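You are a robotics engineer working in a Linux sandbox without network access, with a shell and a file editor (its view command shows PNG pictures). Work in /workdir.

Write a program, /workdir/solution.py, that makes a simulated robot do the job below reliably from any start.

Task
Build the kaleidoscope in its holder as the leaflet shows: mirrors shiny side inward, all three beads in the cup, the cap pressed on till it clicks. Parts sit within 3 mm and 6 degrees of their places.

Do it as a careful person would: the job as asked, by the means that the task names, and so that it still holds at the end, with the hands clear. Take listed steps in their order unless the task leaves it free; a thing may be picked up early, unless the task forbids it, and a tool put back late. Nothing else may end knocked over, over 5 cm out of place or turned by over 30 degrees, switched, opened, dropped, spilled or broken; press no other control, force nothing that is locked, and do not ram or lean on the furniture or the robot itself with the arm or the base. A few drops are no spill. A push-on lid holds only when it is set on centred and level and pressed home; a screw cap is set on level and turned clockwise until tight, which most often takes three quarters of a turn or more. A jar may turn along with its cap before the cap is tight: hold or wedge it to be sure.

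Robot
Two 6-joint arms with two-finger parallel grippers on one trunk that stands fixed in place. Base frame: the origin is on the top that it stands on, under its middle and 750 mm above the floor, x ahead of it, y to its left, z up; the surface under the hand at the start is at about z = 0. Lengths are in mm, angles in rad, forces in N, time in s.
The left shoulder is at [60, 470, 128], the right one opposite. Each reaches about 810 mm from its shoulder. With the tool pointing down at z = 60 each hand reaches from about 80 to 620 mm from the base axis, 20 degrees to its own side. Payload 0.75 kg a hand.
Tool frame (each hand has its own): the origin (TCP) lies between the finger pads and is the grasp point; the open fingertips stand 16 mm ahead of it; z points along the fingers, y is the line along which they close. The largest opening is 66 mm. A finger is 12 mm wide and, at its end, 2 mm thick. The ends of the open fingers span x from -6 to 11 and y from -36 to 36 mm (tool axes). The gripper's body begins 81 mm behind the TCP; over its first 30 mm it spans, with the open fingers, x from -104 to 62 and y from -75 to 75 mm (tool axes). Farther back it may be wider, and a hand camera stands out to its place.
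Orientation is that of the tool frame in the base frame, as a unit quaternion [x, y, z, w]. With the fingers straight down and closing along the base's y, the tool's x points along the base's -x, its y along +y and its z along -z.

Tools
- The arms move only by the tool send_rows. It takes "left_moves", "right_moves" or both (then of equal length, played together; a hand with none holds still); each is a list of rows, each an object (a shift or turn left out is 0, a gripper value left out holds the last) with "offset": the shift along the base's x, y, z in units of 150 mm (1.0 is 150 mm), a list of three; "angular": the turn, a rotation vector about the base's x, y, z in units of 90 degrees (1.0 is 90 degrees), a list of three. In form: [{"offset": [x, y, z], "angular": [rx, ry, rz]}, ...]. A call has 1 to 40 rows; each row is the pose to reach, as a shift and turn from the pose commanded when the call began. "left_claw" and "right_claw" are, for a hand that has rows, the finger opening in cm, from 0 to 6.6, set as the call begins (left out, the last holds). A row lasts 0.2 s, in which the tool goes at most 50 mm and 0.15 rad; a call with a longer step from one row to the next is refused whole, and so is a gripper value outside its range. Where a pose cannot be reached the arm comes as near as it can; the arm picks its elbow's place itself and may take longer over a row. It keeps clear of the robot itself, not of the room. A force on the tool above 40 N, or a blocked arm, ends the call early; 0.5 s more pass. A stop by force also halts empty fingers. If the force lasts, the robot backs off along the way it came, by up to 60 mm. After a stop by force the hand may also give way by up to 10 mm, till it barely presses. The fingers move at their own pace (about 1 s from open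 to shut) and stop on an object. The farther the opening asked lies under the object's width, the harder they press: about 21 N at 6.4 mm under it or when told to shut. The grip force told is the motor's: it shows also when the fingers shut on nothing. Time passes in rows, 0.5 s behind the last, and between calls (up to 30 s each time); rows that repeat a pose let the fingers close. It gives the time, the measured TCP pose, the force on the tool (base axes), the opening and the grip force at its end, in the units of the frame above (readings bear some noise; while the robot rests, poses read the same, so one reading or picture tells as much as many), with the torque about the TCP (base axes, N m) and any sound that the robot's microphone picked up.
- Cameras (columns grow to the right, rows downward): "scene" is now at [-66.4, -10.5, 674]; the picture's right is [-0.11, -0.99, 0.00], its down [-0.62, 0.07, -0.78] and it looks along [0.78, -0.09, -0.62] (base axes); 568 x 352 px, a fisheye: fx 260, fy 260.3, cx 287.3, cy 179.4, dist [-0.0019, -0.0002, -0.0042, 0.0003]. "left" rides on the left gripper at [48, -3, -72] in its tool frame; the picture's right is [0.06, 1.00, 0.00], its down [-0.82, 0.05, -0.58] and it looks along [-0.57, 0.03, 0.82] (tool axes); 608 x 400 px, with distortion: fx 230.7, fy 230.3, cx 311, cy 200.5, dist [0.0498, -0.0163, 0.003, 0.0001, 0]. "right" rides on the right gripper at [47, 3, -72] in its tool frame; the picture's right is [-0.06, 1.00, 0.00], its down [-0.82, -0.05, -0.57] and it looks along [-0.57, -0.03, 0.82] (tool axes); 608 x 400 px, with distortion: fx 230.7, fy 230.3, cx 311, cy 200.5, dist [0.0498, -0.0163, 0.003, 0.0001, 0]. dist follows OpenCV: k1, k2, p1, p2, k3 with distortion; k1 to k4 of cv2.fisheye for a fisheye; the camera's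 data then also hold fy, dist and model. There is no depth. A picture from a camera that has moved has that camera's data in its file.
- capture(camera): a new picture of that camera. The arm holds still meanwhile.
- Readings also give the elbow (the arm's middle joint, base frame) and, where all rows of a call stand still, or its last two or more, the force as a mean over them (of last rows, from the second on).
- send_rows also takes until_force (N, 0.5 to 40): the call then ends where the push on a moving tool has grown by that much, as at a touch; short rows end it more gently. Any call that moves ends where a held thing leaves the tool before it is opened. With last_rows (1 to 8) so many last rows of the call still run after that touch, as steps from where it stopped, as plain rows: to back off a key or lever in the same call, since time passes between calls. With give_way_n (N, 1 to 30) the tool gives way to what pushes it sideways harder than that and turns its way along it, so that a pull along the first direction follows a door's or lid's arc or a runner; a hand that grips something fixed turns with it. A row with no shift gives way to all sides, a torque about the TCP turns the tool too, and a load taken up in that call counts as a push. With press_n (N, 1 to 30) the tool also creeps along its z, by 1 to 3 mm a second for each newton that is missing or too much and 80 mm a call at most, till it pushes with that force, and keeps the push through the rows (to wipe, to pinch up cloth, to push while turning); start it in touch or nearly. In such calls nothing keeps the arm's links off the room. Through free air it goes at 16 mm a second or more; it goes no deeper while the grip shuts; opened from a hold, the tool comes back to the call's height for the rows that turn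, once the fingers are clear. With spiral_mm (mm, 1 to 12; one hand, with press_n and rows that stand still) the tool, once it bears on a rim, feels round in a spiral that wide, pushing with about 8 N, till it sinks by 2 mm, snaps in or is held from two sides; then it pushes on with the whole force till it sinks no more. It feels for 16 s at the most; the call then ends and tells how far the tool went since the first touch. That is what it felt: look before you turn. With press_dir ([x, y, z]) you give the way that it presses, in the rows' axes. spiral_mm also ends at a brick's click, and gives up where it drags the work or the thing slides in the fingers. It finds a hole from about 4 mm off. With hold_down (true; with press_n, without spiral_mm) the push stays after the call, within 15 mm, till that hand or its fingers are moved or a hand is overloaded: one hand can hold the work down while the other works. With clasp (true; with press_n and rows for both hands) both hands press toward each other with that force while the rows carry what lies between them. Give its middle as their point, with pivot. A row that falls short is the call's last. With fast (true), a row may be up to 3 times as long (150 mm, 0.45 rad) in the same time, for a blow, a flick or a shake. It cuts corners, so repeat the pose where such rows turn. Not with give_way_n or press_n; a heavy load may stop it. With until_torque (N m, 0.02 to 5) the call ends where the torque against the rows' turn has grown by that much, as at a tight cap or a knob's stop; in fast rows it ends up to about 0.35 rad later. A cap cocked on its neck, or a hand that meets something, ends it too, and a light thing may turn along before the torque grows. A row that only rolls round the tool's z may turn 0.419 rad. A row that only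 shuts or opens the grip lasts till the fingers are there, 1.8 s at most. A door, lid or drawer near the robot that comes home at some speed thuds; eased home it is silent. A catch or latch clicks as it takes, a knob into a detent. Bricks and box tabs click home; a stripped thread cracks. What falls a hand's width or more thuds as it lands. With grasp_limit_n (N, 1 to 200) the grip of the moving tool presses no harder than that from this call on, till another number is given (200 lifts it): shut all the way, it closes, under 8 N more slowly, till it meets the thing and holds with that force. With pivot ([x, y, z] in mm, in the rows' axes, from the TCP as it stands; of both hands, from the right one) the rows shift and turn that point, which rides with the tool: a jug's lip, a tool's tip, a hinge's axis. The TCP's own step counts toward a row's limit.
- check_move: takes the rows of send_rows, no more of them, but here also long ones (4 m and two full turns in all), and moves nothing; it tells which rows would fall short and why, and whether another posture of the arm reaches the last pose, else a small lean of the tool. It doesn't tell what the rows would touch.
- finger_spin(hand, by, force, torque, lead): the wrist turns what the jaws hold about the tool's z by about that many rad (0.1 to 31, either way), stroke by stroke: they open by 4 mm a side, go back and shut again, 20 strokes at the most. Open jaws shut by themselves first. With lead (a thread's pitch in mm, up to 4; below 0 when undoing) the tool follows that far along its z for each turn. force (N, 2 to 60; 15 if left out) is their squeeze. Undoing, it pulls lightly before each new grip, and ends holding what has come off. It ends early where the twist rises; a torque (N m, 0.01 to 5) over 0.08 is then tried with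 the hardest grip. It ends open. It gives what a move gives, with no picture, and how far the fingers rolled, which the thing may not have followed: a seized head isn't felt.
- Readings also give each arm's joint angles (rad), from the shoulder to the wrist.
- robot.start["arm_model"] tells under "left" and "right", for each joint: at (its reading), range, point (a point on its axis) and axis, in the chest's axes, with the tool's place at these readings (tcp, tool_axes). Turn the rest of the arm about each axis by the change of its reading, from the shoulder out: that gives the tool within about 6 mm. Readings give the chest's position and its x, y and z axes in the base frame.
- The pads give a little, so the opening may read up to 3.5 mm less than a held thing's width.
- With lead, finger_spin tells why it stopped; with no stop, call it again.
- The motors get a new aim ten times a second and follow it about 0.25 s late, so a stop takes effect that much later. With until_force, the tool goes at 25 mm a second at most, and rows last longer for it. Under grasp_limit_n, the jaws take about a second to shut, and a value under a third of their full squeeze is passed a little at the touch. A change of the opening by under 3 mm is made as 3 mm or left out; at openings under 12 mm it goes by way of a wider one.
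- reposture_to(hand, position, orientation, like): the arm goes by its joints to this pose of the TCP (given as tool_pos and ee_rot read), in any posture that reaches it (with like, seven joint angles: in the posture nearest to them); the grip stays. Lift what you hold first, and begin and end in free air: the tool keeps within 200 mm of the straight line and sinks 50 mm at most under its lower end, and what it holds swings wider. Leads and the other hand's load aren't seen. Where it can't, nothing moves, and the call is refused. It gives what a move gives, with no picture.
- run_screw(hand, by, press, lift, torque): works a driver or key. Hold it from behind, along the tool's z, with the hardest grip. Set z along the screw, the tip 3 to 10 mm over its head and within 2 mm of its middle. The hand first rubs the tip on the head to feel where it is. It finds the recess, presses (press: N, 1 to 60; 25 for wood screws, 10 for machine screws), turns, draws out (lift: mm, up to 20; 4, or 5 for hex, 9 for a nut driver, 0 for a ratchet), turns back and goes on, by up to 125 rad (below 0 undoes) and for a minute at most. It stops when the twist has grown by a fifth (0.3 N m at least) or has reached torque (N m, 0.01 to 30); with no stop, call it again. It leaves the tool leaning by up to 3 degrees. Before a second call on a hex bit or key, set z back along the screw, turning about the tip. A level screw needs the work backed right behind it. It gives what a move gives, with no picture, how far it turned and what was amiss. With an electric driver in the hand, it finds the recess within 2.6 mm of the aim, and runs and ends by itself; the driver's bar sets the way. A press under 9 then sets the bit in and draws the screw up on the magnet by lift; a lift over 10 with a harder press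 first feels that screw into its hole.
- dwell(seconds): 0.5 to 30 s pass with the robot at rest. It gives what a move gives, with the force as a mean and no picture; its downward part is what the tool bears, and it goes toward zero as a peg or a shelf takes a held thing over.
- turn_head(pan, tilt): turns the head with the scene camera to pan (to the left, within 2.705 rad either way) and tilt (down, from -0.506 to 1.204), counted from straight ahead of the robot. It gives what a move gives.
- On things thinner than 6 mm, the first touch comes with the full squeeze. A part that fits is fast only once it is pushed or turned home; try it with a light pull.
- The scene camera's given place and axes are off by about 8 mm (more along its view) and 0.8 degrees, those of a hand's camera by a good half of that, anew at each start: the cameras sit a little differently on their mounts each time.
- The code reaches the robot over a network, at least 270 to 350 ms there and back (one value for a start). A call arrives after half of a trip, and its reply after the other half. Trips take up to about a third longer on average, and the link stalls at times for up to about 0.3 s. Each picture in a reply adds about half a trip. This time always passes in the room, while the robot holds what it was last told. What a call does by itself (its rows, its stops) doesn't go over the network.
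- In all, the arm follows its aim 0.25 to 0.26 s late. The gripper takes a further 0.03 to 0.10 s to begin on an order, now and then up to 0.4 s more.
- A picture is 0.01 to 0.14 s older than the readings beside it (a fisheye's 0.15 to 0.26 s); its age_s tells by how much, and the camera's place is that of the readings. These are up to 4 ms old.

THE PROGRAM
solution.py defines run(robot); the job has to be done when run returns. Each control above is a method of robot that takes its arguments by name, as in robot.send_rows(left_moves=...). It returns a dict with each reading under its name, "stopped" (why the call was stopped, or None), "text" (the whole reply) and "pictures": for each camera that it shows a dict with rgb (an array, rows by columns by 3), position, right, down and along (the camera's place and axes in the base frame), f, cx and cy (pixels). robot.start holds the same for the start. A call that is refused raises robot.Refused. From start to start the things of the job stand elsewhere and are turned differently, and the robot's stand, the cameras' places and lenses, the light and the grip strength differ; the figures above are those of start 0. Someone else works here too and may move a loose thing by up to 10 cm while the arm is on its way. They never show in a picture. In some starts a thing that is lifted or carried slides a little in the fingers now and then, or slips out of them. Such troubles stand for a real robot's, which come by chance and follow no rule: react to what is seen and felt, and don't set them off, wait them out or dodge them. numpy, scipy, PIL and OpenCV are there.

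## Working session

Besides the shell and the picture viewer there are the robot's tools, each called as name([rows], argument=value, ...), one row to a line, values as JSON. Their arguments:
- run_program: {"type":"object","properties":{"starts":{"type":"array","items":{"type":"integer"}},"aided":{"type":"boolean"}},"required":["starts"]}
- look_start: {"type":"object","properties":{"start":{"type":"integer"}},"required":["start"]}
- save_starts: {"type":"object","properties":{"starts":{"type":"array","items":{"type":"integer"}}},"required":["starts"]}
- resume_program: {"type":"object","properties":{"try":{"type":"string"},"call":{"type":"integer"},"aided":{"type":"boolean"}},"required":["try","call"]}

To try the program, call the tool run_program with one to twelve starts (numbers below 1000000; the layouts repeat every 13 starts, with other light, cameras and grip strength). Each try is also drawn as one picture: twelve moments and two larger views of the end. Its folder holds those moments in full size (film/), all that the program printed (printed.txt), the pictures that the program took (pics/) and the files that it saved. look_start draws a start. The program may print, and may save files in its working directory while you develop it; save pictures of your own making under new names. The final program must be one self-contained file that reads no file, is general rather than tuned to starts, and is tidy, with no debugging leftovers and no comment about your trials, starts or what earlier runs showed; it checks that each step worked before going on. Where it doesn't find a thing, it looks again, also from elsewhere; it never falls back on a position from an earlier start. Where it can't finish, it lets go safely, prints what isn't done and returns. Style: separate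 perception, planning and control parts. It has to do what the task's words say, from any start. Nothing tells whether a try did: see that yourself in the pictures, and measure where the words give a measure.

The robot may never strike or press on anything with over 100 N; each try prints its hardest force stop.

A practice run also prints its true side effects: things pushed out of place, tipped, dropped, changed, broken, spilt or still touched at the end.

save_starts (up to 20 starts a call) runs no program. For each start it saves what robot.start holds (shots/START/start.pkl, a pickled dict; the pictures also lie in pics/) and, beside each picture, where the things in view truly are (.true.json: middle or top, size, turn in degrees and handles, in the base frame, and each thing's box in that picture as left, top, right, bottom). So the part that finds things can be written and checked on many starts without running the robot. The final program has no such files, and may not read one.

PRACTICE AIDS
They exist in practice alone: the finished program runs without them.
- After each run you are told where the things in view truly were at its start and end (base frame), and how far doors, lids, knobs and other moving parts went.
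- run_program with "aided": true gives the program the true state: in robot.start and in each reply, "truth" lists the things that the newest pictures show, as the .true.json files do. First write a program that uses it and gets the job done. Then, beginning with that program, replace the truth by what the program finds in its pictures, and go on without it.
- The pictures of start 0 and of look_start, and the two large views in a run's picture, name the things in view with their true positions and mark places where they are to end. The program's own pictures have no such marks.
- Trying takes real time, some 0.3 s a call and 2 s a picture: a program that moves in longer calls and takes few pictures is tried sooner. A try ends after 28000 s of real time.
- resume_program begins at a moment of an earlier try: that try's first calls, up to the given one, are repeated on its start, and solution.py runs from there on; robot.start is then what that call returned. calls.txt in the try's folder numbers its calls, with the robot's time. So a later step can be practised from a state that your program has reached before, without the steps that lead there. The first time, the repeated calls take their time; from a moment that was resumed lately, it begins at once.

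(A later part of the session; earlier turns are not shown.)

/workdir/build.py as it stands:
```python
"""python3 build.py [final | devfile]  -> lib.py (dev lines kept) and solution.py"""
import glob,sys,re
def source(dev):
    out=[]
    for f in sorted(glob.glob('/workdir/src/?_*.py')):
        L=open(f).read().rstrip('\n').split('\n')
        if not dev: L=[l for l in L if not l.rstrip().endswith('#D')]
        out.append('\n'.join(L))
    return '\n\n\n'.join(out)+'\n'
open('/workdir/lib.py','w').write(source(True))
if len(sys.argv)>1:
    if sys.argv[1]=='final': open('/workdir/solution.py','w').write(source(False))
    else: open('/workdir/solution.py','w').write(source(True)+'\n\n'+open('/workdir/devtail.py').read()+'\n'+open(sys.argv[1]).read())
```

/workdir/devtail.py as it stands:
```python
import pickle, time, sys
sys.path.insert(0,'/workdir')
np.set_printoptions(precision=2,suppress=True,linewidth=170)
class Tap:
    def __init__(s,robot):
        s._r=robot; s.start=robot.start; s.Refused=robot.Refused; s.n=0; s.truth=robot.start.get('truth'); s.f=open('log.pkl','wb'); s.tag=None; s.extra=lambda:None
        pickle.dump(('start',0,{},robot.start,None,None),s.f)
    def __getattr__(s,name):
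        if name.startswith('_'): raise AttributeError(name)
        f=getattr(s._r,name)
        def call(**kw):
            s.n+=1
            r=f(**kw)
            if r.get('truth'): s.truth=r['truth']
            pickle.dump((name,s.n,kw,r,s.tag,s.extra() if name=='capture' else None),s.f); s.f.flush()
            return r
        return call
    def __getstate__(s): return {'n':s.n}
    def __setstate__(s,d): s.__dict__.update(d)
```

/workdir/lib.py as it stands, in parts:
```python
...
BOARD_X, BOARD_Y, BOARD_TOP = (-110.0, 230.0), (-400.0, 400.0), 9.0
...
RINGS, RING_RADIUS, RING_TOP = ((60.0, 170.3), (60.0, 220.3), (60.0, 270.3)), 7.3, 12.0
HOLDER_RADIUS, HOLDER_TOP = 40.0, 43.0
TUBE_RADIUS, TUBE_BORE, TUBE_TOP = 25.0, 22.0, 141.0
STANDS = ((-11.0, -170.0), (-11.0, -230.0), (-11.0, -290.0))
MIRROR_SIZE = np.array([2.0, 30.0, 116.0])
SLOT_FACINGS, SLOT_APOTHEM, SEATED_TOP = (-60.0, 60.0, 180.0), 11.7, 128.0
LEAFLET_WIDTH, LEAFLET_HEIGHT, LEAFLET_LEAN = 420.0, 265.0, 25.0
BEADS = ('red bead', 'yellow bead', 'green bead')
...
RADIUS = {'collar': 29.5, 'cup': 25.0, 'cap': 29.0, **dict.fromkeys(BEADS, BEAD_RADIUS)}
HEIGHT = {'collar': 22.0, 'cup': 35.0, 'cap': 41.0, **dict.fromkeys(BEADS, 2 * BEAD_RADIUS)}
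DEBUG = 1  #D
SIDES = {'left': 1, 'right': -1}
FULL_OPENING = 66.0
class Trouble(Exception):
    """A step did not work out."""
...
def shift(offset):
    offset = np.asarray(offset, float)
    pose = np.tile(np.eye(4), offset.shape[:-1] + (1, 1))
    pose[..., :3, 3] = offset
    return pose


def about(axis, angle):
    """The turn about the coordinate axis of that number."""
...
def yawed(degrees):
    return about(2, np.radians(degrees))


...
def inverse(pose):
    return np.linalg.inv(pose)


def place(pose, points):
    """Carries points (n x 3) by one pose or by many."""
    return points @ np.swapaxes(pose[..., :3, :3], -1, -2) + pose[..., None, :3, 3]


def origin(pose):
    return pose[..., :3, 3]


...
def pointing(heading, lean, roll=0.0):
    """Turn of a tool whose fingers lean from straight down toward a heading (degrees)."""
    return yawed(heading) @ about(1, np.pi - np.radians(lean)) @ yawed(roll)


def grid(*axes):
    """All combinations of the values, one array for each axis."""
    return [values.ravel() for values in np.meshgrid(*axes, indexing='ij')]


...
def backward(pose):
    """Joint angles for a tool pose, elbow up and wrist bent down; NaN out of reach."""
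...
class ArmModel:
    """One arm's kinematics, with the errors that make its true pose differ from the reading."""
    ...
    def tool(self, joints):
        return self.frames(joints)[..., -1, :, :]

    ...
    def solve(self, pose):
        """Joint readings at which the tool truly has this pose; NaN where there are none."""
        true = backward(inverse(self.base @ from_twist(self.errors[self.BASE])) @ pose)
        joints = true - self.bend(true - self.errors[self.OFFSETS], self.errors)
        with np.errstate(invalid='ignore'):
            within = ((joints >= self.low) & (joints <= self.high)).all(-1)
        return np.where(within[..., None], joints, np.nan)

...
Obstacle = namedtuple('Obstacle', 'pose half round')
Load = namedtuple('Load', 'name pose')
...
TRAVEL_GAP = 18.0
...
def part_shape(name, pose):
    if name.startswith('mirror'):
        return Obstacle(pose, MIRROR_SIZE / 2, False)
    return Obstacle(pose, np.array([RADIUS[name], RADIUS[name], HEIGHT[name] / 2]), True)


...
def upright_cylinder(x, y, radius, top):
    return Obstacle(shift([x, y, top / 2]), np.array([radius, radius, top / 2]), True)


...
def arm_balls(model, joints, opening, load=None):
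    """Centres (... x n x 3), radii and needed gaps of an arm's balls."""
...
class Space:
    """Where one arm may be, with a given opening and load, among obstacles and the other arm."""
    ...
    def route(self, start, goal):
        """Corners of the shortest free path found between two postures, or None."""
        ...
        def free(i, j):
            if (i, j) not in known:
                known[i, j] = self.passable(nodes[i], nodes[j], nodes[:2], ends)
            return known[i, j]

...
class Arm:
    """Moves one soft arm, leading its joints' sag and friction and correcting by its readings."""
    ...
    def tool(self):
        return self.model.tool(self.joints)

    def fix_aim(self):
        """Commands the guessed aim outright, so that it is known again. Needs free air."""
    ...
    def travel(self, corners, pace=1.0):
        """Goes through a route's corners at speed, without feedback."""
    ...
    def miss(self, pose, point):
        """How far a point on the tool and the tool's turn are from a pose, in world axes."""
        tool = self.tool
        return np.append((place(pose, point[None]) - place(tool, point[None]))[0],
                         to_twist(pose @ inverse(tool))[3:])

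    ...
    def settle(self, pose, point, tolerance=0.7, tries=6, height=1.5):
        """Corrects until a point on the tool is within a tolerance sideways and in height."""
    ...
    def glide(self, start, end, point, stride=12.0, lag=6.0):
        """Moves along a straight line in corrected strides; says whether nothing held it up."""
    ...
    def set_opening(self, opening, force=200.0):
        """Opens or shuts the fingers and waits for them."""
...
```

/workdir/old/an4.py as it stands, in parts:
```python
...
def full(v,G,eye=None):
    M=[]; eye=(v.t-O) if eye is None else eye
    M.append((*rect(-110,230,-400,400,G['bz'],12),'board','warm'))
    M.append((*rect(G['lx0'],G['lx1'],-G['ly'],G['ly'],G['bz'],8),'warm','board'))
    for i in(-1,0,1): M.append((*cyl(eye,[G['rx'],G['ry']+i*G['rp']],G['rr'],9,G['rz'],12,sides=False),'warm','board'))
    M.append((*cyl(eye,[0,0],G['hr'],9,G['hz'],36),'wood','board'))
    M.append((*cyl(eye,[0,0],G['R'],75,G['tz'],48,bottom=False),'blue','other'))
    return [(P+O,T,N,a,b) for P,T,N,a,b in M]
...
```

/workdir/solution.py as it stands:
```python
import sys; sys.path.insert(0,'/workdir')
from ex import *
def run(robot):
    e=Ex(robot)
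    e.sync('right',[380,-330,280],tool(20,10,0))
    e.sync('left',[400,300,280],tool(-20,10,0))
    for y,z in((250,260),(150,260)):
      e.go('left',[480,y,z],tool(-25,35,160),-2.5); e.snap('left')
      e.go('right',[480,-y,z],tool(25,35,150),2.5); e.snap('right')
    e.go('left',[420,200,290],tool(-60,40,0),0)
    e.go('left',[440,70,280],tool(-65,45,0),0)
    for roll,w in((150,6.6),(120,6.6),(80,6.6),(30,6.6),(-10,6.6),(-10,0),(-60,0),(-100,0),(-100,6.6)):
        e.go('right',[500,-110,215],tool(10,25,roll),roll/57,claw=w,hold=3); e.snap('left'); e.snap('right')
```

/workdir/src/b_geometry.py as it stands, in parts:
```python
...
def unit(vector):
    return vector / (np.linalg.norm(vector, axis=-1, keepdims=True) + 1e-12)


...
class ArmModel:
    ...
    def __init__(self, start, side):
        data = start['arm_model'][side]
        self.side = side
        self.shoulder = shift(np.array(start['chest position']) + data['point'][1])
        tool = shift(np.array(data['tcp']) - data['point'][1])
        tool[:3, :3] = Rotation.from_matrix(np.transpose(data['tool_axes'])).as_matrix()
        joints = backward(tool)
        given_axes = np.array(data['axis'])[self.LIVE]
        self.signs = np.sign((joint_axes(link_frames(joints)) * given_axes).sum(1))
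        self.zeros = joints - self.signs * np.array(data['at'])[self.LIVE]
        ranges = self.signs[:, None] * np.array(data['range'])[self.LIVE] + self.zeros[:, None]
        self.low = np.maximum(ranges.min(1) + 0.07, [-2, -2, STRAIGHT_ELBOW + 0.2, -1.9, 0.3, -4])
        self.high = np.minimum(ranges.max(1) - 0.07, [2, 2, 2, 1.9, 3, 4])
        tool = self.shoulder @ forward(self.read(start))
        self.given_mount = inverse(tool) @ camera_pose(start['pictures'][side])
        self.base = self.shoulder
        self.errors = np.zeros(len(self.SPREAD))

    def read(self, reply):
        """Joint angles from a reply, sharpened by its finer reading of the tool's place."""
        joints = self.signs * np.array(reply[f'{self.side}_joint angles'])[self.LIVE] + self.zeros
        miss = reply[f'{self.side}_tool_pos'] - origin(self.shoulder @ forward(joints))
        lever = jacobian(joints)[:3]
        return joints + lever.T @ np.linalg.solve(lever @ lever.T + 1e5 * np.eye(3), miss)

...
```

View /workdir/v/a.png

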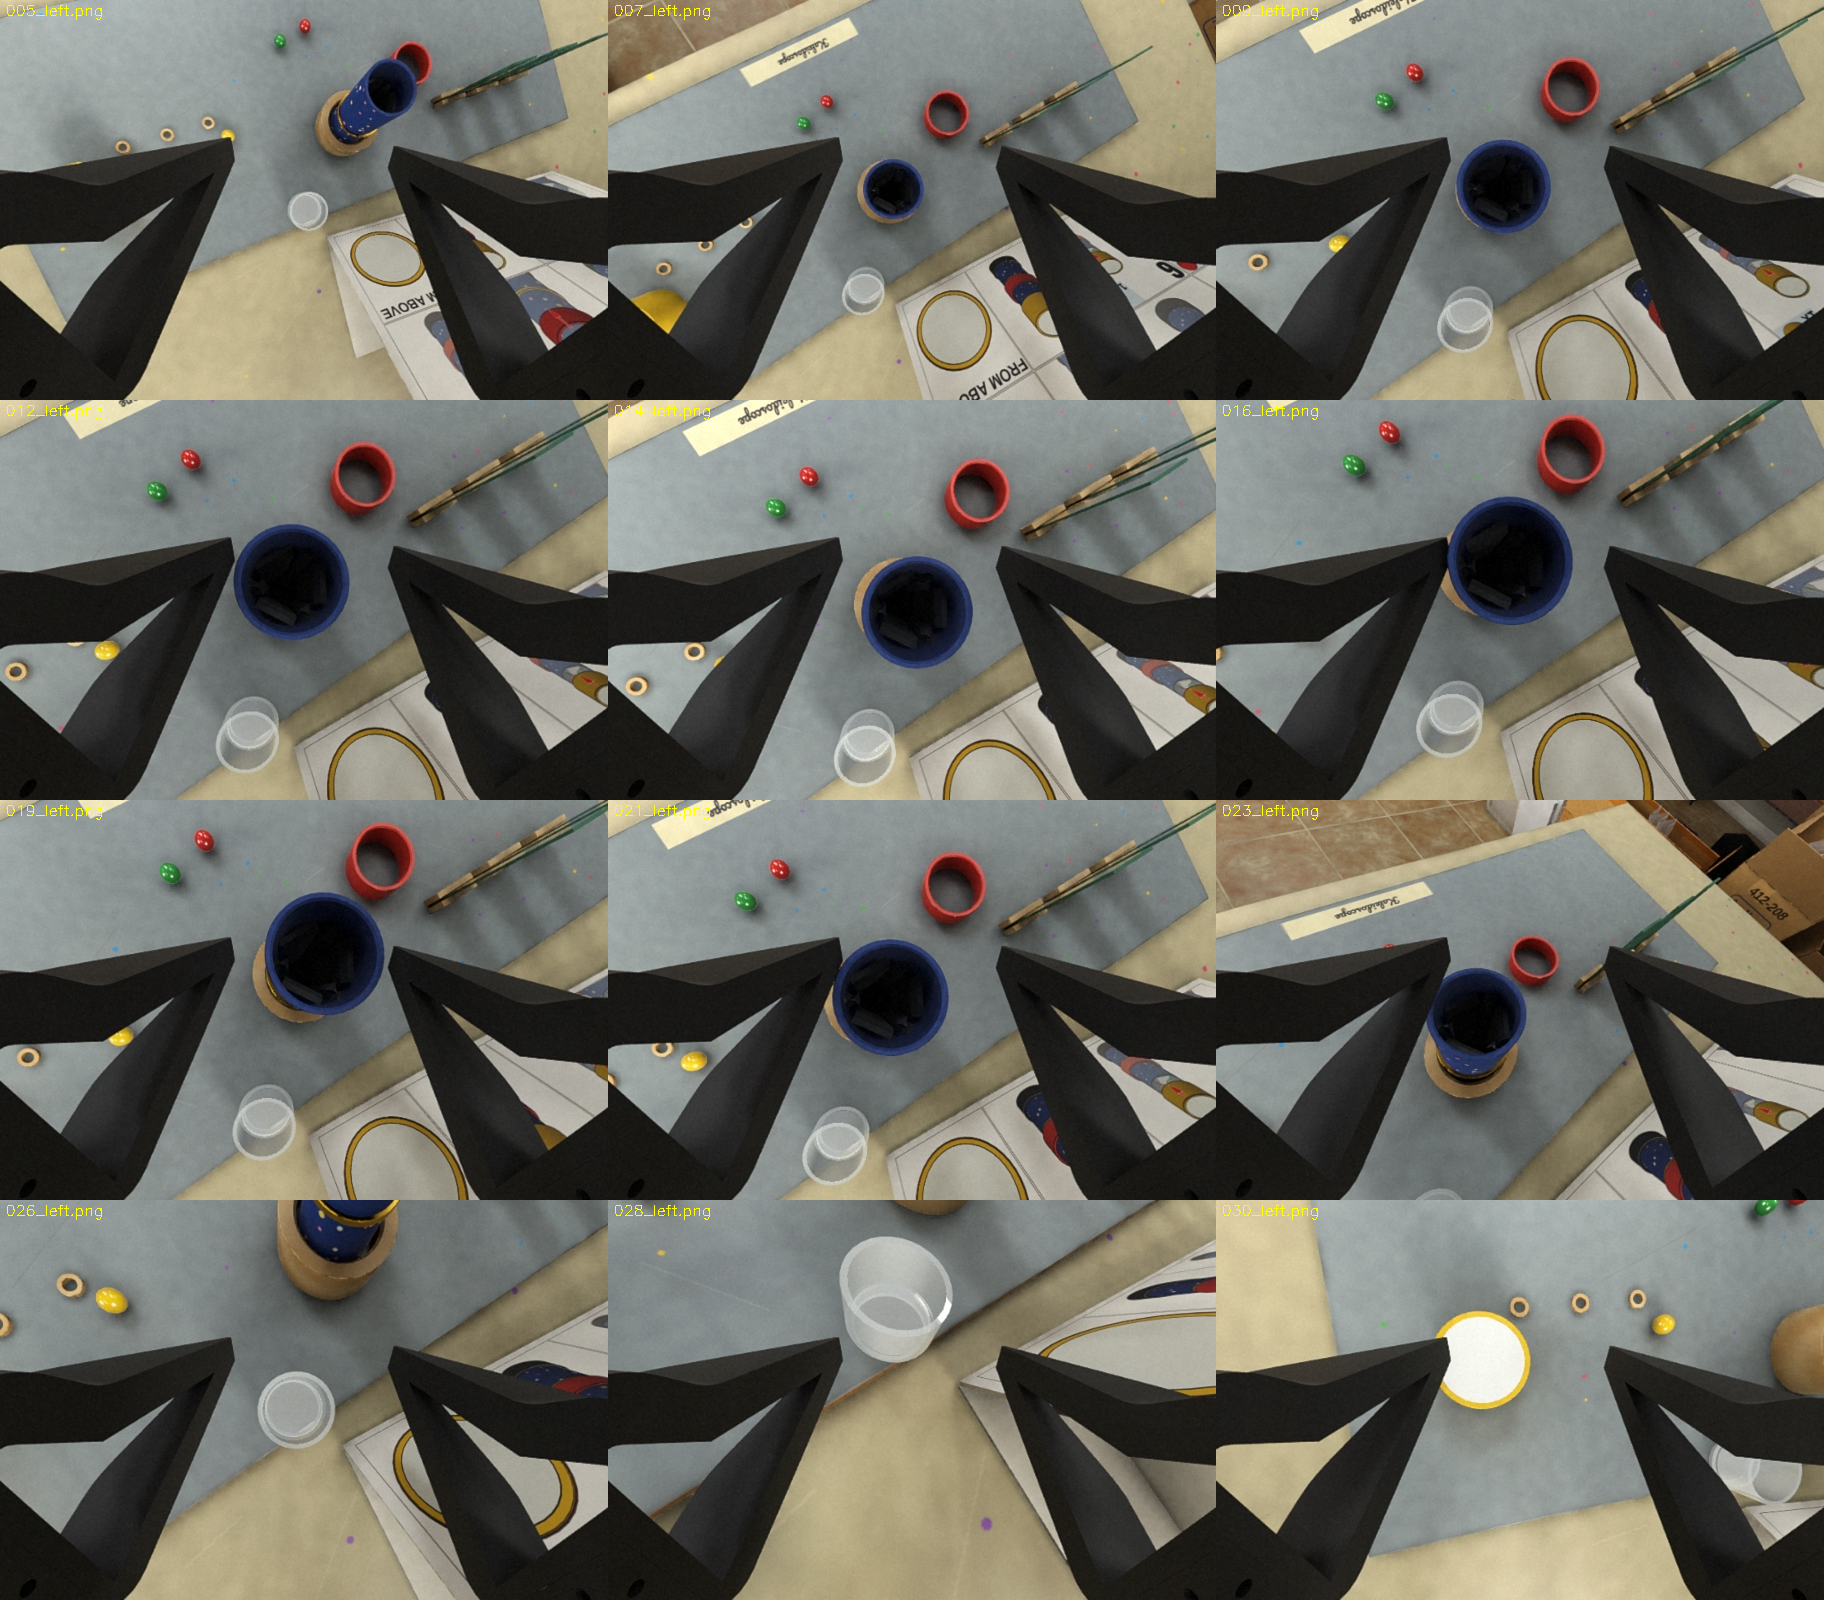

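```bash
cd /workdir
cat > src/g_plans.py <<'EOF'
# ======================================================================================
# Planning: grasps, placements and viewpoints
# ======================================================================================

Pick = namedtuple('Pick', 'score side tool opening')

FINGER_CORNER = np.array([8.4, 0.0, 16.0])
PAD = np.array([3.4, 0.0, 9.0])
APPROACH, LIFT, HOVER_GAP = 65.0, 35.0, 14.0
# Where the fingers' lowest corner takes a part: so far past its axis and above its underside.
GRIP = {'collar': (3.0, 5.0), 'cup': (3.0, 15.0), 'cap': (3.0, 19.0), 'mirror': (4.0, 101.0),
        **dict.fromkeys(BEADS, (0.5, 1.8))}
SEAT = {'collar': 76.0, 'cup': 150.0, 'cap': 152.0, **dict.fromkeys(BEADS, 172.0)}


def kind_of(name):
    return 'mirror' if name.startswith('mirror') else name


def height_of(name):
    return MIRROR_SIZE[2] if kind_of(name) == 'mirror' else HEIGHT[name]


def slot_pose(facing):
    """A seated mirror whose shiny side looks toward a heading."""
    return yawed(facing) @ shift([-SLOT_APOTHEM, 0, SEATED_TOP - MIRROR_SIZE[2] / 2])


def raised(pose, height):
    return shift(height * Z) @ pose


def backed_off(tool, distance):
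    return tool @ shift(-distance * Z)


class Scene:
    """Where things are believed to be."""

    def __init__(self):
        self.parts, self.built, self.leaflet = {}, {}, None

    def top(self):
        """Height of what has been built so far."""
        return max([TUBE_TOP] + [pose[2, 3] + height_of(name) / 2 for name, pose in self.built.items()])

    def obstacles(self, without=(), tube=True):
        things = [upright_cylinder(0, 0, HOLDER_RADIUS, HOLDER_TOP)]
        if tube:
            things.append(upright_cylinder(0, 0, TUBE_RADIUS, TUBE_TOP))
            things += [part_shape(name, pose) for name, pose in self.built.items()
                       if name in ('collar', 'cup', 'cap') and name not in without]
        things += [upright_cylinder(x, y, RING_RADIUS, RING_TOP) for x, y in RINGS]
        things += [Obstacle(shift([x, y, 15]), np.array([10.0, 21.0, 8.0]), False) for x, y in STANDS]
        things += [part_shape(name, pose) for name, pose in self.parts.items() if name not in without]
        if self.leaflet is not None:
            slope = self.leaflet @ about(1, -np.radians(LEAFLET_LEAN))
            length = LEAFLET_HEIGHT / np.cos(np.radians(LEAFLET_LEAN))
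            things.append(Obstacle(slope @ shift([-4, 0, length / 2]),
                                   np.array([8, LEAFLET_WIDTH / 2 + 4, length / 2]), False))
            things.append(Obstacle(self.leaflet @ shift([-135, 0, 80]), np.array([60, 155, 80]), False))
        return things


def rate(space, *tool_sets):
    """Scores for candidates, each of which has to take all its poses; -inf if one is not free."""
    postures = [space.model.solve(tools) for tools in tool_sets]
    reached = ~np.isnan(np.sum(postures, (0, 2)))
    postures = [np.where(reached[:, None], joints, np.nan) for joints in postures]
    clearance = np.min([space.clearance(joints) for joints in postures], 0)
    room = np.nan_to_num(np.min([space.model.room(joints) for joints in postures], 0))
    score = 1.5 * np.minimum(clearance, 1) + 0.3 * np.minimum(clearance, 2.5) + 4 * np.minimum(room, 0.28)
    return np.where(clearance > 0.15, score, -np.inf)


def grip_poses(name, headings, leans):
    """Tool poses in a part's frame for taking it from these sides."""
    past, above = GRIP[kind_of(name)]
    corner = yawed(headings) @ shift([past, 0, above - height_of(name) / 2])
    return corner @ pointing(0, leans) @ shift(-FINGER_CORNER)


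def hover_rise(name, seat, scene):
    """How far above its seat a part is lined up."""
    return scene.top() + HOVER_GAP + height_of(name) / 2 - seat[2, 3]


def seated_tools(name, seats, held):
    """Tool poses that bring a held part as near to its seat as the fingers can."""
    tools = seats @ inverse(held)
    if kind_of(name) == 'mirror':
        corner = place(tools, FINGER_CORNER[None])[..., 0, 2]
        tools = shift(np.multiply.outer(TUBE_TOP + 2.5 - corner, Z)) @ tools
    return tools


def rate_placements(model, scene, name, seats, held):
    """Scores and final tool poses for putting a part that is held thus on each of these seats."""
    tools = seated_tools(name, seats, held)
    hovers = raised(seats, hover_rise(name, seats.reshape(-1, 4, 4)[0], scene)) @ inverse(held)
    width = 4.0 if kind_of(name) == 'mirror' else 2 * RADIUS[name]
    space = Space(model, scene.obstacles([name], tube=False), min(width + 10, FULL_OPENING))
    return rate(space, tools, hovers), tools


def round_seats(name, spot=(0.0, 0.0)):
    return shift([*spot, SEAT[name]]) @ yawed(np.arange(-180, 180, 5))


def rate_picks(model, scene, name, tools, opening, without):
    space = Space(model, scene.obstacles(without), opening)
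    return rate(space, tools, backed_off(tools, APPROACH / 2), backed_off(tools, APPROACH),
                raised(tools, LIFT))


def best_of(picks, name):
    best = max(picks, key=lambda pick: pick.score)
    if best.score == -np.inf:
        raise Trouble(f'there is no free way to take the {name}')
    return best


def plan_round_pick(models, scene, name, shunned=()):
    """The best way to take a round part such that the same hand can also put it on."""
    steps = np.arange(20, 53, 4)
    headings, leans = grid(np.arange(-120, 121, 8), steps)
    tools = scene.parts[name] @ grip_poses(name, headings, leans)
    opening = 36.0 if name in BEADS else FULL_OPENING
    picks = []
    for model in models:
        placing = [rate_placements(model, scene, name, round_seats(name), inverse(grip))[0].max()
                   for grip in grip_poses(name, 0 * steps, steps)]
        scores = rate_picks(model, scene, name, tools, opening, [name]) + np.interp(leans, steps, placing)
        radial = origin(scene.parts[name]) - origin(model.base)
        off_radial = np.abs(headings - np.degrees(np.arctan2(radial[1], radial[0])))
        scores = np.nan_to_num(scores, nan=-np.inf, neginf=-np.inf)
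        scores -= np.abs(leans - 30) / 40 + off_radial / 150
        for earlier in shunned:
            scores -= 0.5 * (earlier.side == model.side) * (tools[:, :3, 2] @ earlier.tool[:3, 2] > 0.99)
        picks.append(Pick(scores.max(), model.side, tools[scores.argmax()], opening))
    return best_of(picks, name)


def plan_mirror_pick(models, scene, name, facing, gone=()):
    """The best way to take a mirror, by its faces or its edges, for one slot."""
    leans = np.arange(20, 63, 2.5)
    picks = [Pick(-np.inf, None, None, None)]
    for model, heading in itertools.product(models, (0, 90, 180, -90)):
        grips = grip_poses(name, np.full(len(leans), heading), leans)
        by_faces = heading % 180 != 0
        placing = rate_placements(model, scene, name, slot_pose(facing), inverse(grips))[0]
        if placing.max() == -np.inf:
            continue
        tools, opening = scene.parts[name] @ grips, 30.0 if by_faces else 48.0
        scores = placing + rate_picks(model, scene, name, tools, opening, [name, *gone])
        scores += 0.3 * by_faces - np.abs(leans - 35) / 80
        picks.append(Pick(scores.max(), model.side, tools[scores.argmax()], opening))
    return max(picks, key=lambda pick: pick.score)


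def plan_mirrors(models, scene, names, facings):
    """Which mirror to take next, and for which slot, so that the others can follow."""
    known = {}

    def score(name, facing, gone):
        if (name, facing, gone) not in known:
            known[name, facing, gone] = plan_mirror_pick(models, scene, name, facing, gone).score
        return max(known[name, facing, gone], -20)

    def worth(sequence):
        scores = [score(name, facing, frozenset(earlier for earlier, _ in sequence[:i]))
                  for i, (name, facing) in enumerate(sequence)]
        return sum(scores) + min(scores) + 1e-3 * scores[0]

    sequences = [list(zip(order, slots)) for order in itertools.permutations(names)
                 for slots in itertools.permutations(facings)]
    if DEBUG > 1: print(max(sequences, key=worth))  #D
    return max(sequences, key=worth)[0]
EOF
python3 build.py
cat > tr.py <<'EOF'
from lib import *
import json,pickle
def things(s):
    T={}
    for k in(s,s+13):
      for c in ['scene','left','right']:
        for t in json.load(open(f'/workdir/shots/{k}/pics/000_{c}.true.json'))['things']:
            T.setdefault((t['name'],tuple(np.round(np.array(t['centre'])/8)) if t['name'] in('glass bead','mirror strip') else 0),t)
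    return list(T.values())
def scene_of(T):
    O=np.array([t for t in T if 'board' in t['name']][0]['centre'])*[1,1,0]-[60,0,0]
    sc=Scene(); nb=nm=0
    for t in T:
        c=shift(np.array(t['centre'])-O); n=t['name']
        if n=='mirror strip': sc.parts[f'mirror {nm}']=c; nm+=1
        elif n=='glass bead':
            if nb<3: sc.parts[BEADS[nb]]=c; nb+=1
        elif 'leaflet' in n: c[2,3]=0; sc.leaflet=c@yawed(t['yaw']-90)@shift([96.5,0,0])
        elif n.split()[-1] in('collar','cup','cap'): sc.parts[n.split()[-1]]=c@about(1,-np.radians(t['tilt']))
    return sc,O
def describe(T):
    z=T[:3,2]; return 'az %4.0f lean %2.0f'%(np.degrees(np.arctan2(z[1],z[0])),np.degrees(np.arccos(-z[2])))
EOF
cat > t3.py <<'EOF'
from tr import *
import lib,time
for s in range(13):
    sc,O=scene_of(things(s)); st=pickle.load(open(f'shots/{s}/start.pkl','rb')); t=time.time()
    ms=[ArmModel(st,h) for h in SIDES]
    for m in ms: m.base=shift(-O)@m.shoulder
    names=[n for n in sc.parts if 'mirror' in n]; fs=list(SLOT_FACINGS); out=[]
    while names:
        n,f=plan_mirrors(ms,sc,names,fs); p=plan_mirror_pick(ms,sc,n,f)
        out.append(f'{n[-1]}>{f:.0f} {p.side and p.side[0]} {p.score:.1f} {describe(p.tool) if p.side else ""}'); names.remove(n); fs.remove(f); sc.parts.pop(n)
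    print(s,' | '.join(out),round(time.time()-t,1)); out=[]
    for n in('collar','cup',*BEADS,'cap'):
        if n not in sc.parts: continue
        try: p=plan_round_pick(ms,sc,n); out.append(f'{n[:3]} {p.side[0]} {p.score:.1f} {describe(p.tool)}')
        except Trouble as e: out.append(f'{n} FAIL')
        sc.parts.pop(n); sc.built[n]=shift([0,0,SEAT[n]])
    print('    ',' | '.join(out),round(time.time()-t,1))
EOF
python3 t3.py
```

```text
0 2>-60 r 6.9 az   90 lean 48 | 0>60 r 6.7 az    0 lean 40 | 1>180 None -inf  1.1
     col r 6.4 az   64 lean 36 | cup l 6.4 az  -80 lean 32 | red l 5.4 az  -56 lean 40 | yel l 6.5 az    0 lean 28 | gre l 6.4 az  -56 lean 36 | cap l 6.5 az  -48 lean 28 2.0
1 2>-60 r 6.9 az   90 lean 48 | 0>60 r 6.7 az    0 lean 40 | 1>180 None -inf  1.2
     col r 6.4 az   64 lean 36 | cup r 6.5 az   80 lean 32 | red l 6.2 az  -48 lean 28 | yel l 5.9 az  -48 lean 40 | gre l 6.7 az  -32 lean 32 | cap l 6.5 az    8 lean 28 2.0
2 1>60 r 6.7 az    0 lean 35 | 0>-60 r 7.0 az   90 lean 35 | 2>180 r 7.0 az  -90 lean 35 1.5
     col r 6.5 az   24 lean 24 | cup r 6.3 az  104 lean 28 | red l 6.6 az  -32 lean 28 | yel l 6.7 az  -40 lean 28 | gre r 6.2 az   88 lean 36 | cap l 6.4 az    8 lean 32 2.6
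3 1>60 r 6.7 az    0 lean 35 | 0>-60 r 7.0 az   90 lean 35 | 2>180 r 7.0 az  -90 lean 38 1.4
     col r 6.7 az   24 lean 28 | cup l 6.2 az   -8 lean 44 | red r 6.0 az   48 lean 44 | yel r 6.6 az   48 lean 28 | gre l 6.1 az  -56 lean 44 | cap r 6.4 az   56 lean 24 2.1
4 2>-60 r 6.9 az   90 lean 48 | 0>60 r 6.7 az    0 lean 40 | 1>180 None -inf  0.9
     col l 6.1 az  -40 lean 40 | cup l 6.2 az  -95 lean 27 | red l 6.0 az  -80 lean 44 | yel l 6.7 az  -24 lean 28 | gre l 6.5 az  -40 lean 28 | cap l 6.5 az    0 lean 28 1.8
5 2>-60 r 6.9 az   90 lean 48 | 0>60 r 6.7 az    0 lean 40 | 1>180 None -inf  1.2
     col l 5.5 az  -48 lean 44 | cup l 6.5 az  -56 lean 28 | red r 6.7 az   32 lean 32 | yel l 6.5 az    8 lean 28 | gre l 6.7 az  -32 lean 28 | cap l 6.5 az  -80 lean 28 2.1
6 2>-60 r 6.9 az   90 lean 48 | 0>60 r 6.7 az    0 lean 40 | 1>180 None -inf  1.3
     col r 6.5 az    0 lean 32 | cup l 6.5 az  -16 lean 28 | red r 5.1 az   88 lean 32 | yel l 6.4 az  -80 lean 28 | gre r 6.4 az   56 lean 36 | cap l 6.7 az  -56 lean 28 2.2
7 1>60 r 6.7 az    0 lean 35 | 0>-60 r 7.0 az   90 lean 35 | 2>180 r 7.0 az  -90 lean 38 1.5
     col r 6.5 az   16 lean 20 | cup r 6.1 az   48 lean 36 | red r 6.6 az   32 lean 36 | yel l 6.1 az    0 lean 44 | gre l 6.0 az  -64 lean 44 | cap l 6.1 az  -64 lean 48 2.4
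8 2>-60 r 6.9 az   90 lean 48 | 0>60 r 6.7 az    0 lean 40 | 1>180 None -inf  1.3
     col l 5.2 az  -72 lean 48 | cup r 6.5 az   72 lean 32 | red l 6.6 az  -16 lean 24 | yel l 6.7 az  -24 lean 28 | gre l 6.3 az  -88 lean 28 | cap l 6.5 az  -56 lean 28 2.2
9 2>-60 r 6.9 az   90 lean 48 | 0>60 r 6.7 az    0 lean 40 | 1>180 None -inf  1.2
     col r 6.7 az   24 lean 32 | cup l 6.5 az  -48 lean 28 | red l 6.4 az  -56 lean 36 | yel l 6.5 az    8 lean 28 | gre l 6.6 az  -32 lean 28 | cap l 6.5 az  -80 lean 28 2.0
10 2>-60 r 6.9 az   90 lean 48 | 0>60 r 6.7 az    0 lean 40 | 1>180 None -inf  1.0
     col r 5.1 az   48 lean 40 | cup l 6.2 az  -77 lean 28 | red r 6.7 az   40 lean 32 | yel l 6.3 az  -48 lean 40 | gre l 6.5 az    0 lean 28 | cap l 6.5 az  -24 lean 28 1.8
11 1>60 r 6.7 az    0 lean 35 | 0>-60 r 7.0 az   90 lean 38 | 2>180 r 6.2 az  -90 lean 48 1.0
     col r 6.7 az   40 lean 28 | cup r 6.4 az   56 lean 28 | red l 6.5 az  -40 lean 32 | yel l 6.4 az   -8 lean 36 | gre r 5.1 az   80 lean 48 | cap l 6.2 az  -86 lean 35 1.8
12 2>-60 r 6.9 az   90 lean 48 | 0>60 r 6.7 az    0 lean 40 | 1>180 None -inf  1.2
     col l 6.6 az  -48 lean 32 | cup l 6.5 az  -72 lean 28 | red l 6.7 az  -24 lean 32 | yel l 6.7 az  -32 lean 28 | gre l 6.6 az  -24 lean 28 | cap l 6.5 az  -56 lean 28 2.1
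```

```bash
cd /workdir
cat > t4.py <<'EOF'
from tr import *
np.set_printoptions(precision=2,suppress=True,linewidth=190)
s=0
sc,O=scene_of(things(s)); st=pickle.load(open(f'shots/{s}/start.pkl','rb'))
m=ArmModel(st,'right'); m.base=shift(-O)@m.shoulder; print(m.low,m.high)
raw=lambda T:backward(inverse(m.base)@T)
span=lambda T:np.linalg.norm(origin(inverse(m.base)@T)-HAND*T[:3,2])
for lean in(45,50,55,60,65,70):
    g=grip_poses('mirror',np.array([-90]),np.array([lean]))[0]
    seat=slot_pose(180); hv=raised(seat,hover_rise('mirror',seat,sc))@g
    print(lean,'hover',span(hv).round(),raw(hv),'seat',raw(seated_tools('mirror',seat,inverse(g))))
    for n in('mirror 1','mirror 2'):
        T=sc.parts[n]@g
        print('     ',n,[(span(t).round(),raw(t)[3:]) for t in(T,backed_off(T,65),raised(T,35))])
EOF
python3 t4.py | sed 's/np.float64//g; s/array//g'
```

```text
[-2.   -1.75 -1.17 -1.9   0.3  -2.98] [2.   1.15 1.47 1.9  2.13 2.99]
45 hover 620.0 [0.7 nan nan nan nan nan] seat [ 0.7   0.76 -0.75  0.66  1.09 -1.04]
      mirror 1 [((587.0), ([-0.61,  2.09,  2.2 ])), ((632.0), ([nan, nan, nan])), ((597.0), ([-0.66,  2.2 ,  2.11]))]
      mirror 2 [((547.0), ([-0.6 ,  1.9 ,  2.24])), ((590.0), ([-0.65,  2.16,  2.11])), ((557.0), ([-0.62,  1.98,  2.18]))]
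50 hover 606.0 [0.68  nan  nan  nan  nan  nan] seat [ 0.68  0.72 -0.63  0.78  1.01 -1.16]
      mirror 1 [((593.0), ([-0.69,  2.17,  2.16])), ((639.0), ([nan, nan, nan])), ((602.0), ([-0.77,  2.28,  2.04]))]
      mirror 2 [((553.0), ([-0.66,  1.96,  2.24])), ((597.0), ([-0.75,  2.24,  2.06])), ((562.0), ([-0.69,  2.04,  2.17]))]
55 hover 593.0 [ 0.66  0.72 -0.96  0.76  1.21 -0.96] seat [ 0.66  0.69 -0.53  0.92  0.95 -1.3 ]
      mirror 1 [((599.0), ([-0.79,  2.24,  2.09])), ((646.0), ([nan, nan, nan])), ((607.0), ([nan, nan, nan]))]
      mirror 2 [((557.0), ([-0.73,  2.02,  2.23])), ((602.0), ([-0.86,  2.31,  1.98])), ((565.0), ([-0.76,  2.09,  2.15]))]
60 hover 580.0 [ 0.64  0.65 -0.79  0.89  1.11 -1.09] seat [ 0.64  0.68 -0.46  1.08  0.91 -1.44]
      mirror 1 [((604.0), ([-0.92,  2.33,  1.99])), ((652.0), ([nan, nan, nan])), ((611.0), ([nan, nan, nan]))]
      mirror 2 [((562.0), ([-0.79,  2.07,  2.21])), ((608.0), ([nan, nan, nan])), ((569.0), ([-0.83,  2.14,  2.13]))]
65 hover 569.0 [ 0.63  0.62 -0.67  1.02  1.04 -1.22] seat [ 0.63  0.67 -0.39  1.23  0.89 -1.59]
      mirror 1 [((609.0), ([nan, nan, nan])), ((658.0), ([nan, nan, nan])), ((614.0), ([nan, nan, nan]))]
      mirror 2 [((566.0), ([-0.86,  2.12,  2.19])), ((612.0), ([nan, nan, nan])), ((572.0), ([-0.91,  2.18,  2.1 ]))]
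70 hover 558.0 [ 0.62  0.59 -0.57  1.16  0.99 -1.35] seat [ 0.62  0.67 -0.34  1.39  0.89 -1.73]
      mirror 1 [((613.0), ([nan, nan, nan])), ((662.0), ([nan, nan, nan])), ((617.0), ([nan, nan, nan]))]
      mirror 2 [((569.0), ([-0.93,  2.17,  2.16])), ((616.0), ([nan, nan, nan])), ((574.0), ([-0.98,  2.22,  2.08]))]
```

```bash
cd /workdir
python3 - <<'EOF'
p='/workdir/src/g_plans.py'; s=open(p).read()
a=s.index('def hover_rise'); b=s.index('def best_of')
s=s[:a]+'''def ways_in(scene, name, facing=None, spot=(0.0, 0.0)):
    """Candidate ways for a part onto the tube, as its poses above, halfway and on its seat.

    A round part may come with any turn. A mirror may start tipped in its own plane, about its
    lower end, which shortens the reach. Each way comes with a cost.
    """
    half = height_of(name) / 2
    if facing is None:
        seats = shift([*spot, SEAT[name]]) @ yawed(np.arange(-180, 180, 5))
        rise = max(scene.top() + HOVER_GAP + half - SEAT[name], HOVER_GAP)
        return np.array([raised(seats, rise), raised(seats, rise / 2), seats]), 0.0
    tips = np.array([0, 2, -2, 4, -4, 6, -6, 9, -9])
    seats = np.tile(slot_pose(facing), (len(tips), 1, 1))
    rise = TUBE_TOP + HOVER_GAP + 2 * half - SEATED_TOP
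    above = raised(seats, rise) @ shift(-half * Z) @ about(0, np.radians(tips)) @ shift(half * Z)
    return np.array([above, raised(seats, rise - 60), seats]), np.abs(tips) / 12


def tools_for(name, poses, held):
    """Tool poses that bring a held part to poses; a mirror only as deep as the fingers can go."""
    tools = poses @ inverse(held)
    if kind_of(name) == 'mirror':
        corner = place(tools, FINGER_CORNER[None])[..., 0, 2]
        tools = shift(np.multiply.outer(np.maximum(TUBE_TOP + 2.5 - corner, 0), Z)) @ tools
    return tools


def plan_placement(model, scene, name, held, facing=None, spot=(0.0, 0.0)):
    """Score and part poses of the best way in for a part that is held thus."""
    ways, costs = ways_in(scene, name, facing, spot)
    width = 2 * RADIUS[name] if facing is None else 30.0
    space = Space(model, scene.obstacles(tube=False), min(width + 10, FULL_OPENING))
    scores = rate(space, *tools_for(name, ways, held)) - costs
    return scores.max(), ways[:, scores.argmax()]


def ready_pose(name, tool, share=1.0):
    """Where the hand waits before it takes a part, or a share of the way back there."""
    if kind_of(name) == 'mirror':
        return raised(tool, share * LIFT)
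    return backed_off(tool, share * APPROACH)


def rate_picks(model, scene, name, tools, opening, without):
    space = Space(model, scene.obstacles(without), opening)
    return rate(space, tools, ready_pose(name, tools, 0.5), ready_pose(name, tools), raised(tools, LIFT))


'''+s[b:]
s=s.replace('''        placing = [rate_placements(model, scene, name, round_seats(name), inverse(grip))[0].max()
                   for grip in grip_poses(name, 0 * steps, steps)]
        scores = rate_picks(model, scene, name, tools, opening, [name]) + np.interp(leans, steps, placing)
''','''        placing = [plan_placement(model, scene, name, inverse(grip))[0]
                   for grip in grip_poses(name, 0 * steps, steps)]
        scores = rate_picks(model, scene, name, tools, opening, [name])
        scores += np.tile(placing, len(tools) // len(steps))
''').replace("        scores = np.nan_to_num(scores, nan=-np.inf, neginf=-np.inf)\n","")
s=s.replace('''        placing = rate_placements(model, scene, name, slot_pose(facing), inverse(grips))[0]
        if placing.max() == -np.inf:
            continue
        tools, opening = scene.parts[name] @ grips, 30.0 if by_faces else 48.0
        scores = placing + rate_picks(model, scene, name, tools, opening, [name, *gone])
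''','''        tools, opening = scene.parts[name] @ grips, 30.0 if by_faces else 48.0
        scores = rate_picks(model, scene, name, tools, opening, [name, *gone])
        for i in np.flatnonzero(scores > -np.inf):
            key = model.side, heading, i, facing
            if key not in placings:
                placings[key] = plan_placement(model, scene, name, inverse(grips[i]), facing)[0]
            scores[i] += placings[key]
''').replace("def plan_mirror_pick(models, scene, name, facing, gone=()):","def plan_mirror_pick(models, scene, name, facing, gone=(), placings=None):")
s=s.replace("    picks = [Pick(-np.inf, None, None, None)]\n","    picks, placings = [], {} if placings is None else placings\n")
s=s.replace('''    known = {}

    def score(name, facing, gone):
        if (name, facing, gone) not in known:
            known[name, facing, gone] = plan_mirror_pick(models, scene, name, facing, gone).score
        return max(known[name, facing, gone], -20)
''','''    picks, placings = {}, {}

    def score(*step):
        if step not in picks:
            picks[step] = plan_mirror_pick(models, scene, *step, placings)
        return max(picks[step].score, -20)
''')
s+='''

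def plan_view(space, target, distances, liking, rolls=(0, 45, -45, 90, -90, 135, -135, 165, -165)):
    """The posture that best shows a target to a hand's camera, above the gap between the fingers.

    liking rates the directions (n x 3) from the camera to the target.
    """
    headings, leans, rolls, distances = grid(np.arange(-150, 151, 12), np.arange(0, 81, 10),
                                             rolls, distances)
    turns, mount = pointing(headings, leans, rolls), space.model.mount()
    ways = (turns @ mount)[:, :3, :3] @ unit(np.array([0, -0.25, 1]))
    tools = shift(target - distances[:, None] * ways - turns[:, :3, :3] @ origin(mount)) @ turns
    joints = space.model.solve(tools)
    scores = liking(ways) - np.abs(rolls) / 900 - (distances - distances.min()) / 400
    scores = np.where(np.isnan(joints).any(1), -np.inf, scores)
    scores += 2 * np.minimum(np.nan_to_num(space.model.room(joints)), 0.15)
    for batch in np.array_split(np.argsort(-scores), len(scores) // 60):
        free = batch[space.clearance(joints[batch], TRAVEL_GAP) > 1.3]
        if len(free):
            return joints[free[0]]
    raise Trouble(f'the {space.model.side} camera cannot get a view of a place')


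def toward(heading, dip):
    """A liking for views toward a heading and so many degrees below the level."""
    way = pointing(heading, 90 - dip)[:3, 2]
    return lambda ways: -2 * np.arccos(np.clip(ways @ way, -1, 1))
'''
open(p,'w').write(s)
p='/workdir/src/b_geometry.py'; s=open(p).read()
s=s.replace("ranges.min(1) + 0.07","ranges.min(1) + 0.03").replace("ranges.max(1) - 0.07","ranges.max(1) - 0.03")
open(p,'w').write(s)
EOF
python3 build.py; python3 t3.py | grep -v col
```

```text
0 1>60 r 6.7 az    0 lean 40 | 0>-60 r 6.3 az   90 lean 43 | 2>180 r 5.8 az  -90 lean 50 2.6
1 1>60 r 6.7 az    0 lean 40 | 0>-60 r 6.4 az   90 lean 40 | 2>180 r 5.9 az  -90 lean 57 2.4
2 2>-60 r 7.0 az   90 lean 35 | 0>60 r 6.7 az    0 lean 35 | 1>180 r 7.0 az  -90 lean 35 3.0
3 2>-60 r 7.0 az   90 lean 35 | 0>60 r 6.7 az    0 lean 35 | 1>180 r 7.0 az  -90 lean 38 3.4
4 1>60 r 6.7 az    0 lean 40 | 0>-60 r 6.4 az   90 lean 40 | 2>180 r 5.9 az  -90 lean 57 2.7
5 1>60 r 6.7 az    0 lean 40 | 0>-60 r 6.4 az   90 lean 40 | 2>180 r 5.9 az  -90 lean 57 2.3
6 1>60 r 6.7 az    0 lean 40 | 0>-60 r 6.4 az   90 lean 40 | 2>180 r 5.9 az  -90 lean 57 2.6
7 2>-60 r 7.0 az   90 lean 35 | 0>60 r 6.7 az    0 lean 35 | 1>180 r 7.0 az  -90 lean 38 3.4
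8 1>60 r 6.7 az    0 lean 40 | 0>-60 r 6.4 az   90 lean 40 | 2>180 r 5.9 az  -90 lean 57 2.6
9 1>60 r 6.7 az    0 lean 40 | 0>-60 r 6.4 az   90 lean 40 | 2>180 r 5.9 az  -90 lean 57 2.2
10 1>60 r 6.7 az    0 lean 40 | 0>-60 r 6.4 az   90 lean 40 | 2>180 r 5.9 az  -90 lean 57 2.6
11 1>60 r 6.7 az    0 lean 35 | 0>-60 r 7.0 az   90 lean 38 | 2>180 r 6.9 az  -90 lean 48 3.1
12 1>60 r 6.7 az    0 lean 40 | 0>-60 r 6.4 az   90 lean 40 | 2>180 r 5.9 az  -90 lean 57 2.5
```

```bash
cd /workdir
cat > dev1.py <<'EOF'
import json
def scene_of(T,sc,O):
    nb=0
    for t in T:
        c=shift(np.array(t['centre'])-O); n=t['name']
        if n=='mirror strip':
            if c[2,3]<70 and abs(c[1,3])>100: sc.parts['mirror %d'%round((-c[1,3]-170)/60)]=c
        elif n=='glass bead':
            if not any(np.linalg.norm(origin(c)-origin(sc.parts[b]))<8 for b in BEADS if b in sc.parts) and c[2,3]<50:
                free=[b for b in BEADS if b not in sc.parts and b not in sc.built]
                if free: sc.parts[free[0]]=c
        elif 'leaflet' in n: c[2,3]=0; sc.leaflet=c@yawed(t['yaw']-90)@shift([96.5,0,0])
        elif n.split()[-1] in('collar','cup','cap') and n.split()[-1] not in sc.built: sc.parts[n.split()[-1]]=c@about(1,-np.radians(t['tilt']))
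PARK=np.array([0.25,-0.1,0.0,0,1.55,0])
class J:
    def __init__(s,robot):
        s.r=robot; s.arms={h:Arm(robot,h) for h in SIDES}; s.sc=Scene(); s.models=[a.model for a in s.arms.values()]
    def other(s,a): return s.arms['left' if a.side=='right' else 'right']
    def space(s,a,without=()):
        o=s.other(a); return Space(a.model,s.sc.obstacles(without),a.opening,a.load,arm_balls(o.model,o.joints,o.opening,o.load))
    def go(s,a,q,without=(),**k):
        if q.shape==(4,4): q=a.model.solve(q)
        path=s.space(a,without).route(a.joints,q)
        if path is None: raise Trouble('no route')
        a.travel(path,**k); print('  go',len(path),(a.miss(a.model.tool(q),PAD)*[1,1,1,57,57,57]).round(1))
    def parkq(s,a): return PARK*[-SIDES[a.side],1,1,1,1,1]
    def look(s,a,tag,fingers=False):
        s.r.tag=tag; s.r.extra=lambda:dict(models=pickle.dumps(s.models),load=a.load and tuple(a.load),O=s.O,opening=a.opening); return a.look(fingers)
    def tell(s,word):
        for t in s.r.truth:
            if word in t['name']: print('   truth',t['name'],np.array(t['centre'])-s.O,t['yaw'],t['tilt'])
    def survey(s):
        for a in s.arms.values():
            up=backward(inverse(a.model.shoulder)@raised(a.tool,max(5,310-a.tool[2,3])))
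            a.travel(np.array([a.joints,up,s.parkq(a)])); a.fix_aim()
        s.r.turn_head(pan=0.0,tilt=0.9); s.r.tag='scene'; s.r.capture(camera='scene')
        s.O=np.array([t for t in s.r.truth if 'board' in t['name']][0]['centre'])*[1,1,0]-[60,0,0]
        for m in s.models: m.base=shift(-s.O)@m.shoulder
        scene_of(s.r.truth,s.sc,s.O)
        for a in s.arms.values():
            w=SIDES[a.side]; s.look(a,'park',True)
            for (x,y),d,hd,dip,rolls in(((60,260),330,-w*20,70,(0,)),((60,110),330,-w*50,60,(0,)),((70,90),300,-w*40,88,(160,-160)),((-50,170),280,180,80,(160,-160)),((60,230),230,-w*30,45,(0,))):
                q=plan_view(s.space(a),np.array([x,w*y,BOARD_TOP]),[d],toward(hd,dip),rolls)
                s.go(a,q); s.look(a,'survey',True); scene_of(s.r.truth,s.sc,s.O)
            s.go(a,s.parkq(a))
    def pick(s,name,p):
        a=s.arms[p.side]; print('PICK',name,p.side,round(p.score,1),'call',s.r.n)
        if np.abs(s.other(a).joints-s.parkq(s.other(a))).max()>0.1: s.go(s.other(a),s.parkq(s.other(a)))
        a.set_opening(p.opening)
        s.go(a,ready_pose(name,p.tool)); s.look(a,'ready '+name)
        a.settle(ready_pose(name,p.tool),PAD,1.5)
        a.glide(ready_pose(name,p.tool),ready_pose(name,p.tool,.45),PAD); s.look(a,'half '+name)
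        a.settle(ready_pose(name,p.tool,.45),PAD,1)
        a.glide(ready_pose(name,p.tool,.45),p.tool,PAD,8); a.settle(p.tool,PAD,1,3,1.0); s.look(a,'open '+name)
        a.set_opening(0); print('  width',a.opening); s.look(a,'shut '+name)
        a.load=Load(name,inverse(a.tool)@s.sc.parts.pop(name))
        t=a.tool; a.glide(t,raised(t,LIFT),PAD,lag=30); s.look(a,'lifted '+name); s.tell(kind_of(name).split()[-1]); print('  believed',origin(a.tool@a.load.pose))
        return a
    def put(s,a,facing=None,spot=(0,0)):
        name,held=a.load; sc,way=plan_placement(a.model,s.sc,name,held,facing,spot); T=tools_for(name,way,held); word=kind_of(name).split()[-1]
        pt=place(held,np.array([[0,0,-height_of(name)/2]]))[0]
        s.go(a,T[0]); s.look(a,'hover '+name); a.settle(T[0],pt); s.look(a,'hover '+name); s.tell(word); print('  believed',origin(a.tool@held))
        o=s.other(a)
        if facing is not None:
            back=yawed(facing)[:3,0]
            q=plan_view(s.space(o),np.array([0,0,175.]),[150,190],lambda w:1.2*np.minimum(np.abs(w@back),.7)+0.2*(w@back>0)-2*np.abs(w[:,2]+.45))
        else: q=plan_view(s.space(o),np.array([0,0,160.]),[170,210],lambda w:-2*np.abs(w[:,2]+.45))
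        s.go(o,q); s.look(o,'watch '+name)
        try:
            ok=a.glide(T[0],T[1],pt,8) and a.glide(T[1],T[2],pt,10); print('  down',ok,a.miss(T[2],pt),a.force)
        except Stopped as e: print(e)
        s.look(o,'watch down '+name); s.look(a,'down '+name); s.tell(word)
        a.set_opening(a.opening+10); a.load=None; s.sc.built[name]=way[2]; s.look(o,'watch free '+name); s.tell(word)
        t=a.tool; a.glide(t,backed_off(t,45) if name!='collar' else backed_off(t,70),PAD,20,lag=30); s.look(a,'after '+name)
        print([l for h in a.heard for l in h.split('\n') if 'sound' in l or 'heard' in l or 'click' in l or 'thud' in l]); a.heard.clear()
        return o
    def inspect(s,o,tag):
        a=s.other(o); s.go(a,s.parkq(a))
        s.go(o,plan_view(s.space(o),np.array([0,0,s.sc.top()]),[125,150],lambda w:-10*np.hypot(w[:,0],w[:,1]))); s.look(o,tag)
def run(robot):
    j=J(Tap(robot)); j.survey(); fs=list(SLOT_FACINGS)
    while fs:
        n,f=plan_mirrors(j.models,j.sc,[n for n in j.sc.parts if 'mirror' in n],fs); fs.remove(f)
        o=j.put(j.pick(n,plan_mirror_pick(j.models,j.sc,n,f)),f); j.inspect(o,'inside'); j.tell('mirror')
    for n in('collar','cup',*BEADS,'cap'):
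        o=j.put(j.pick(n,plan_round_pick(j.models,j.sc,n)),spot=(0,0) if n not in BEADS else 10*yawed(120*BEADS.index(n))[:2,0])
        if n in('cup',BEADS[2],'cap'): j.inspect(o,'inside')
EOF
python3 build.py dev1.py
```

```text
(no output)
```

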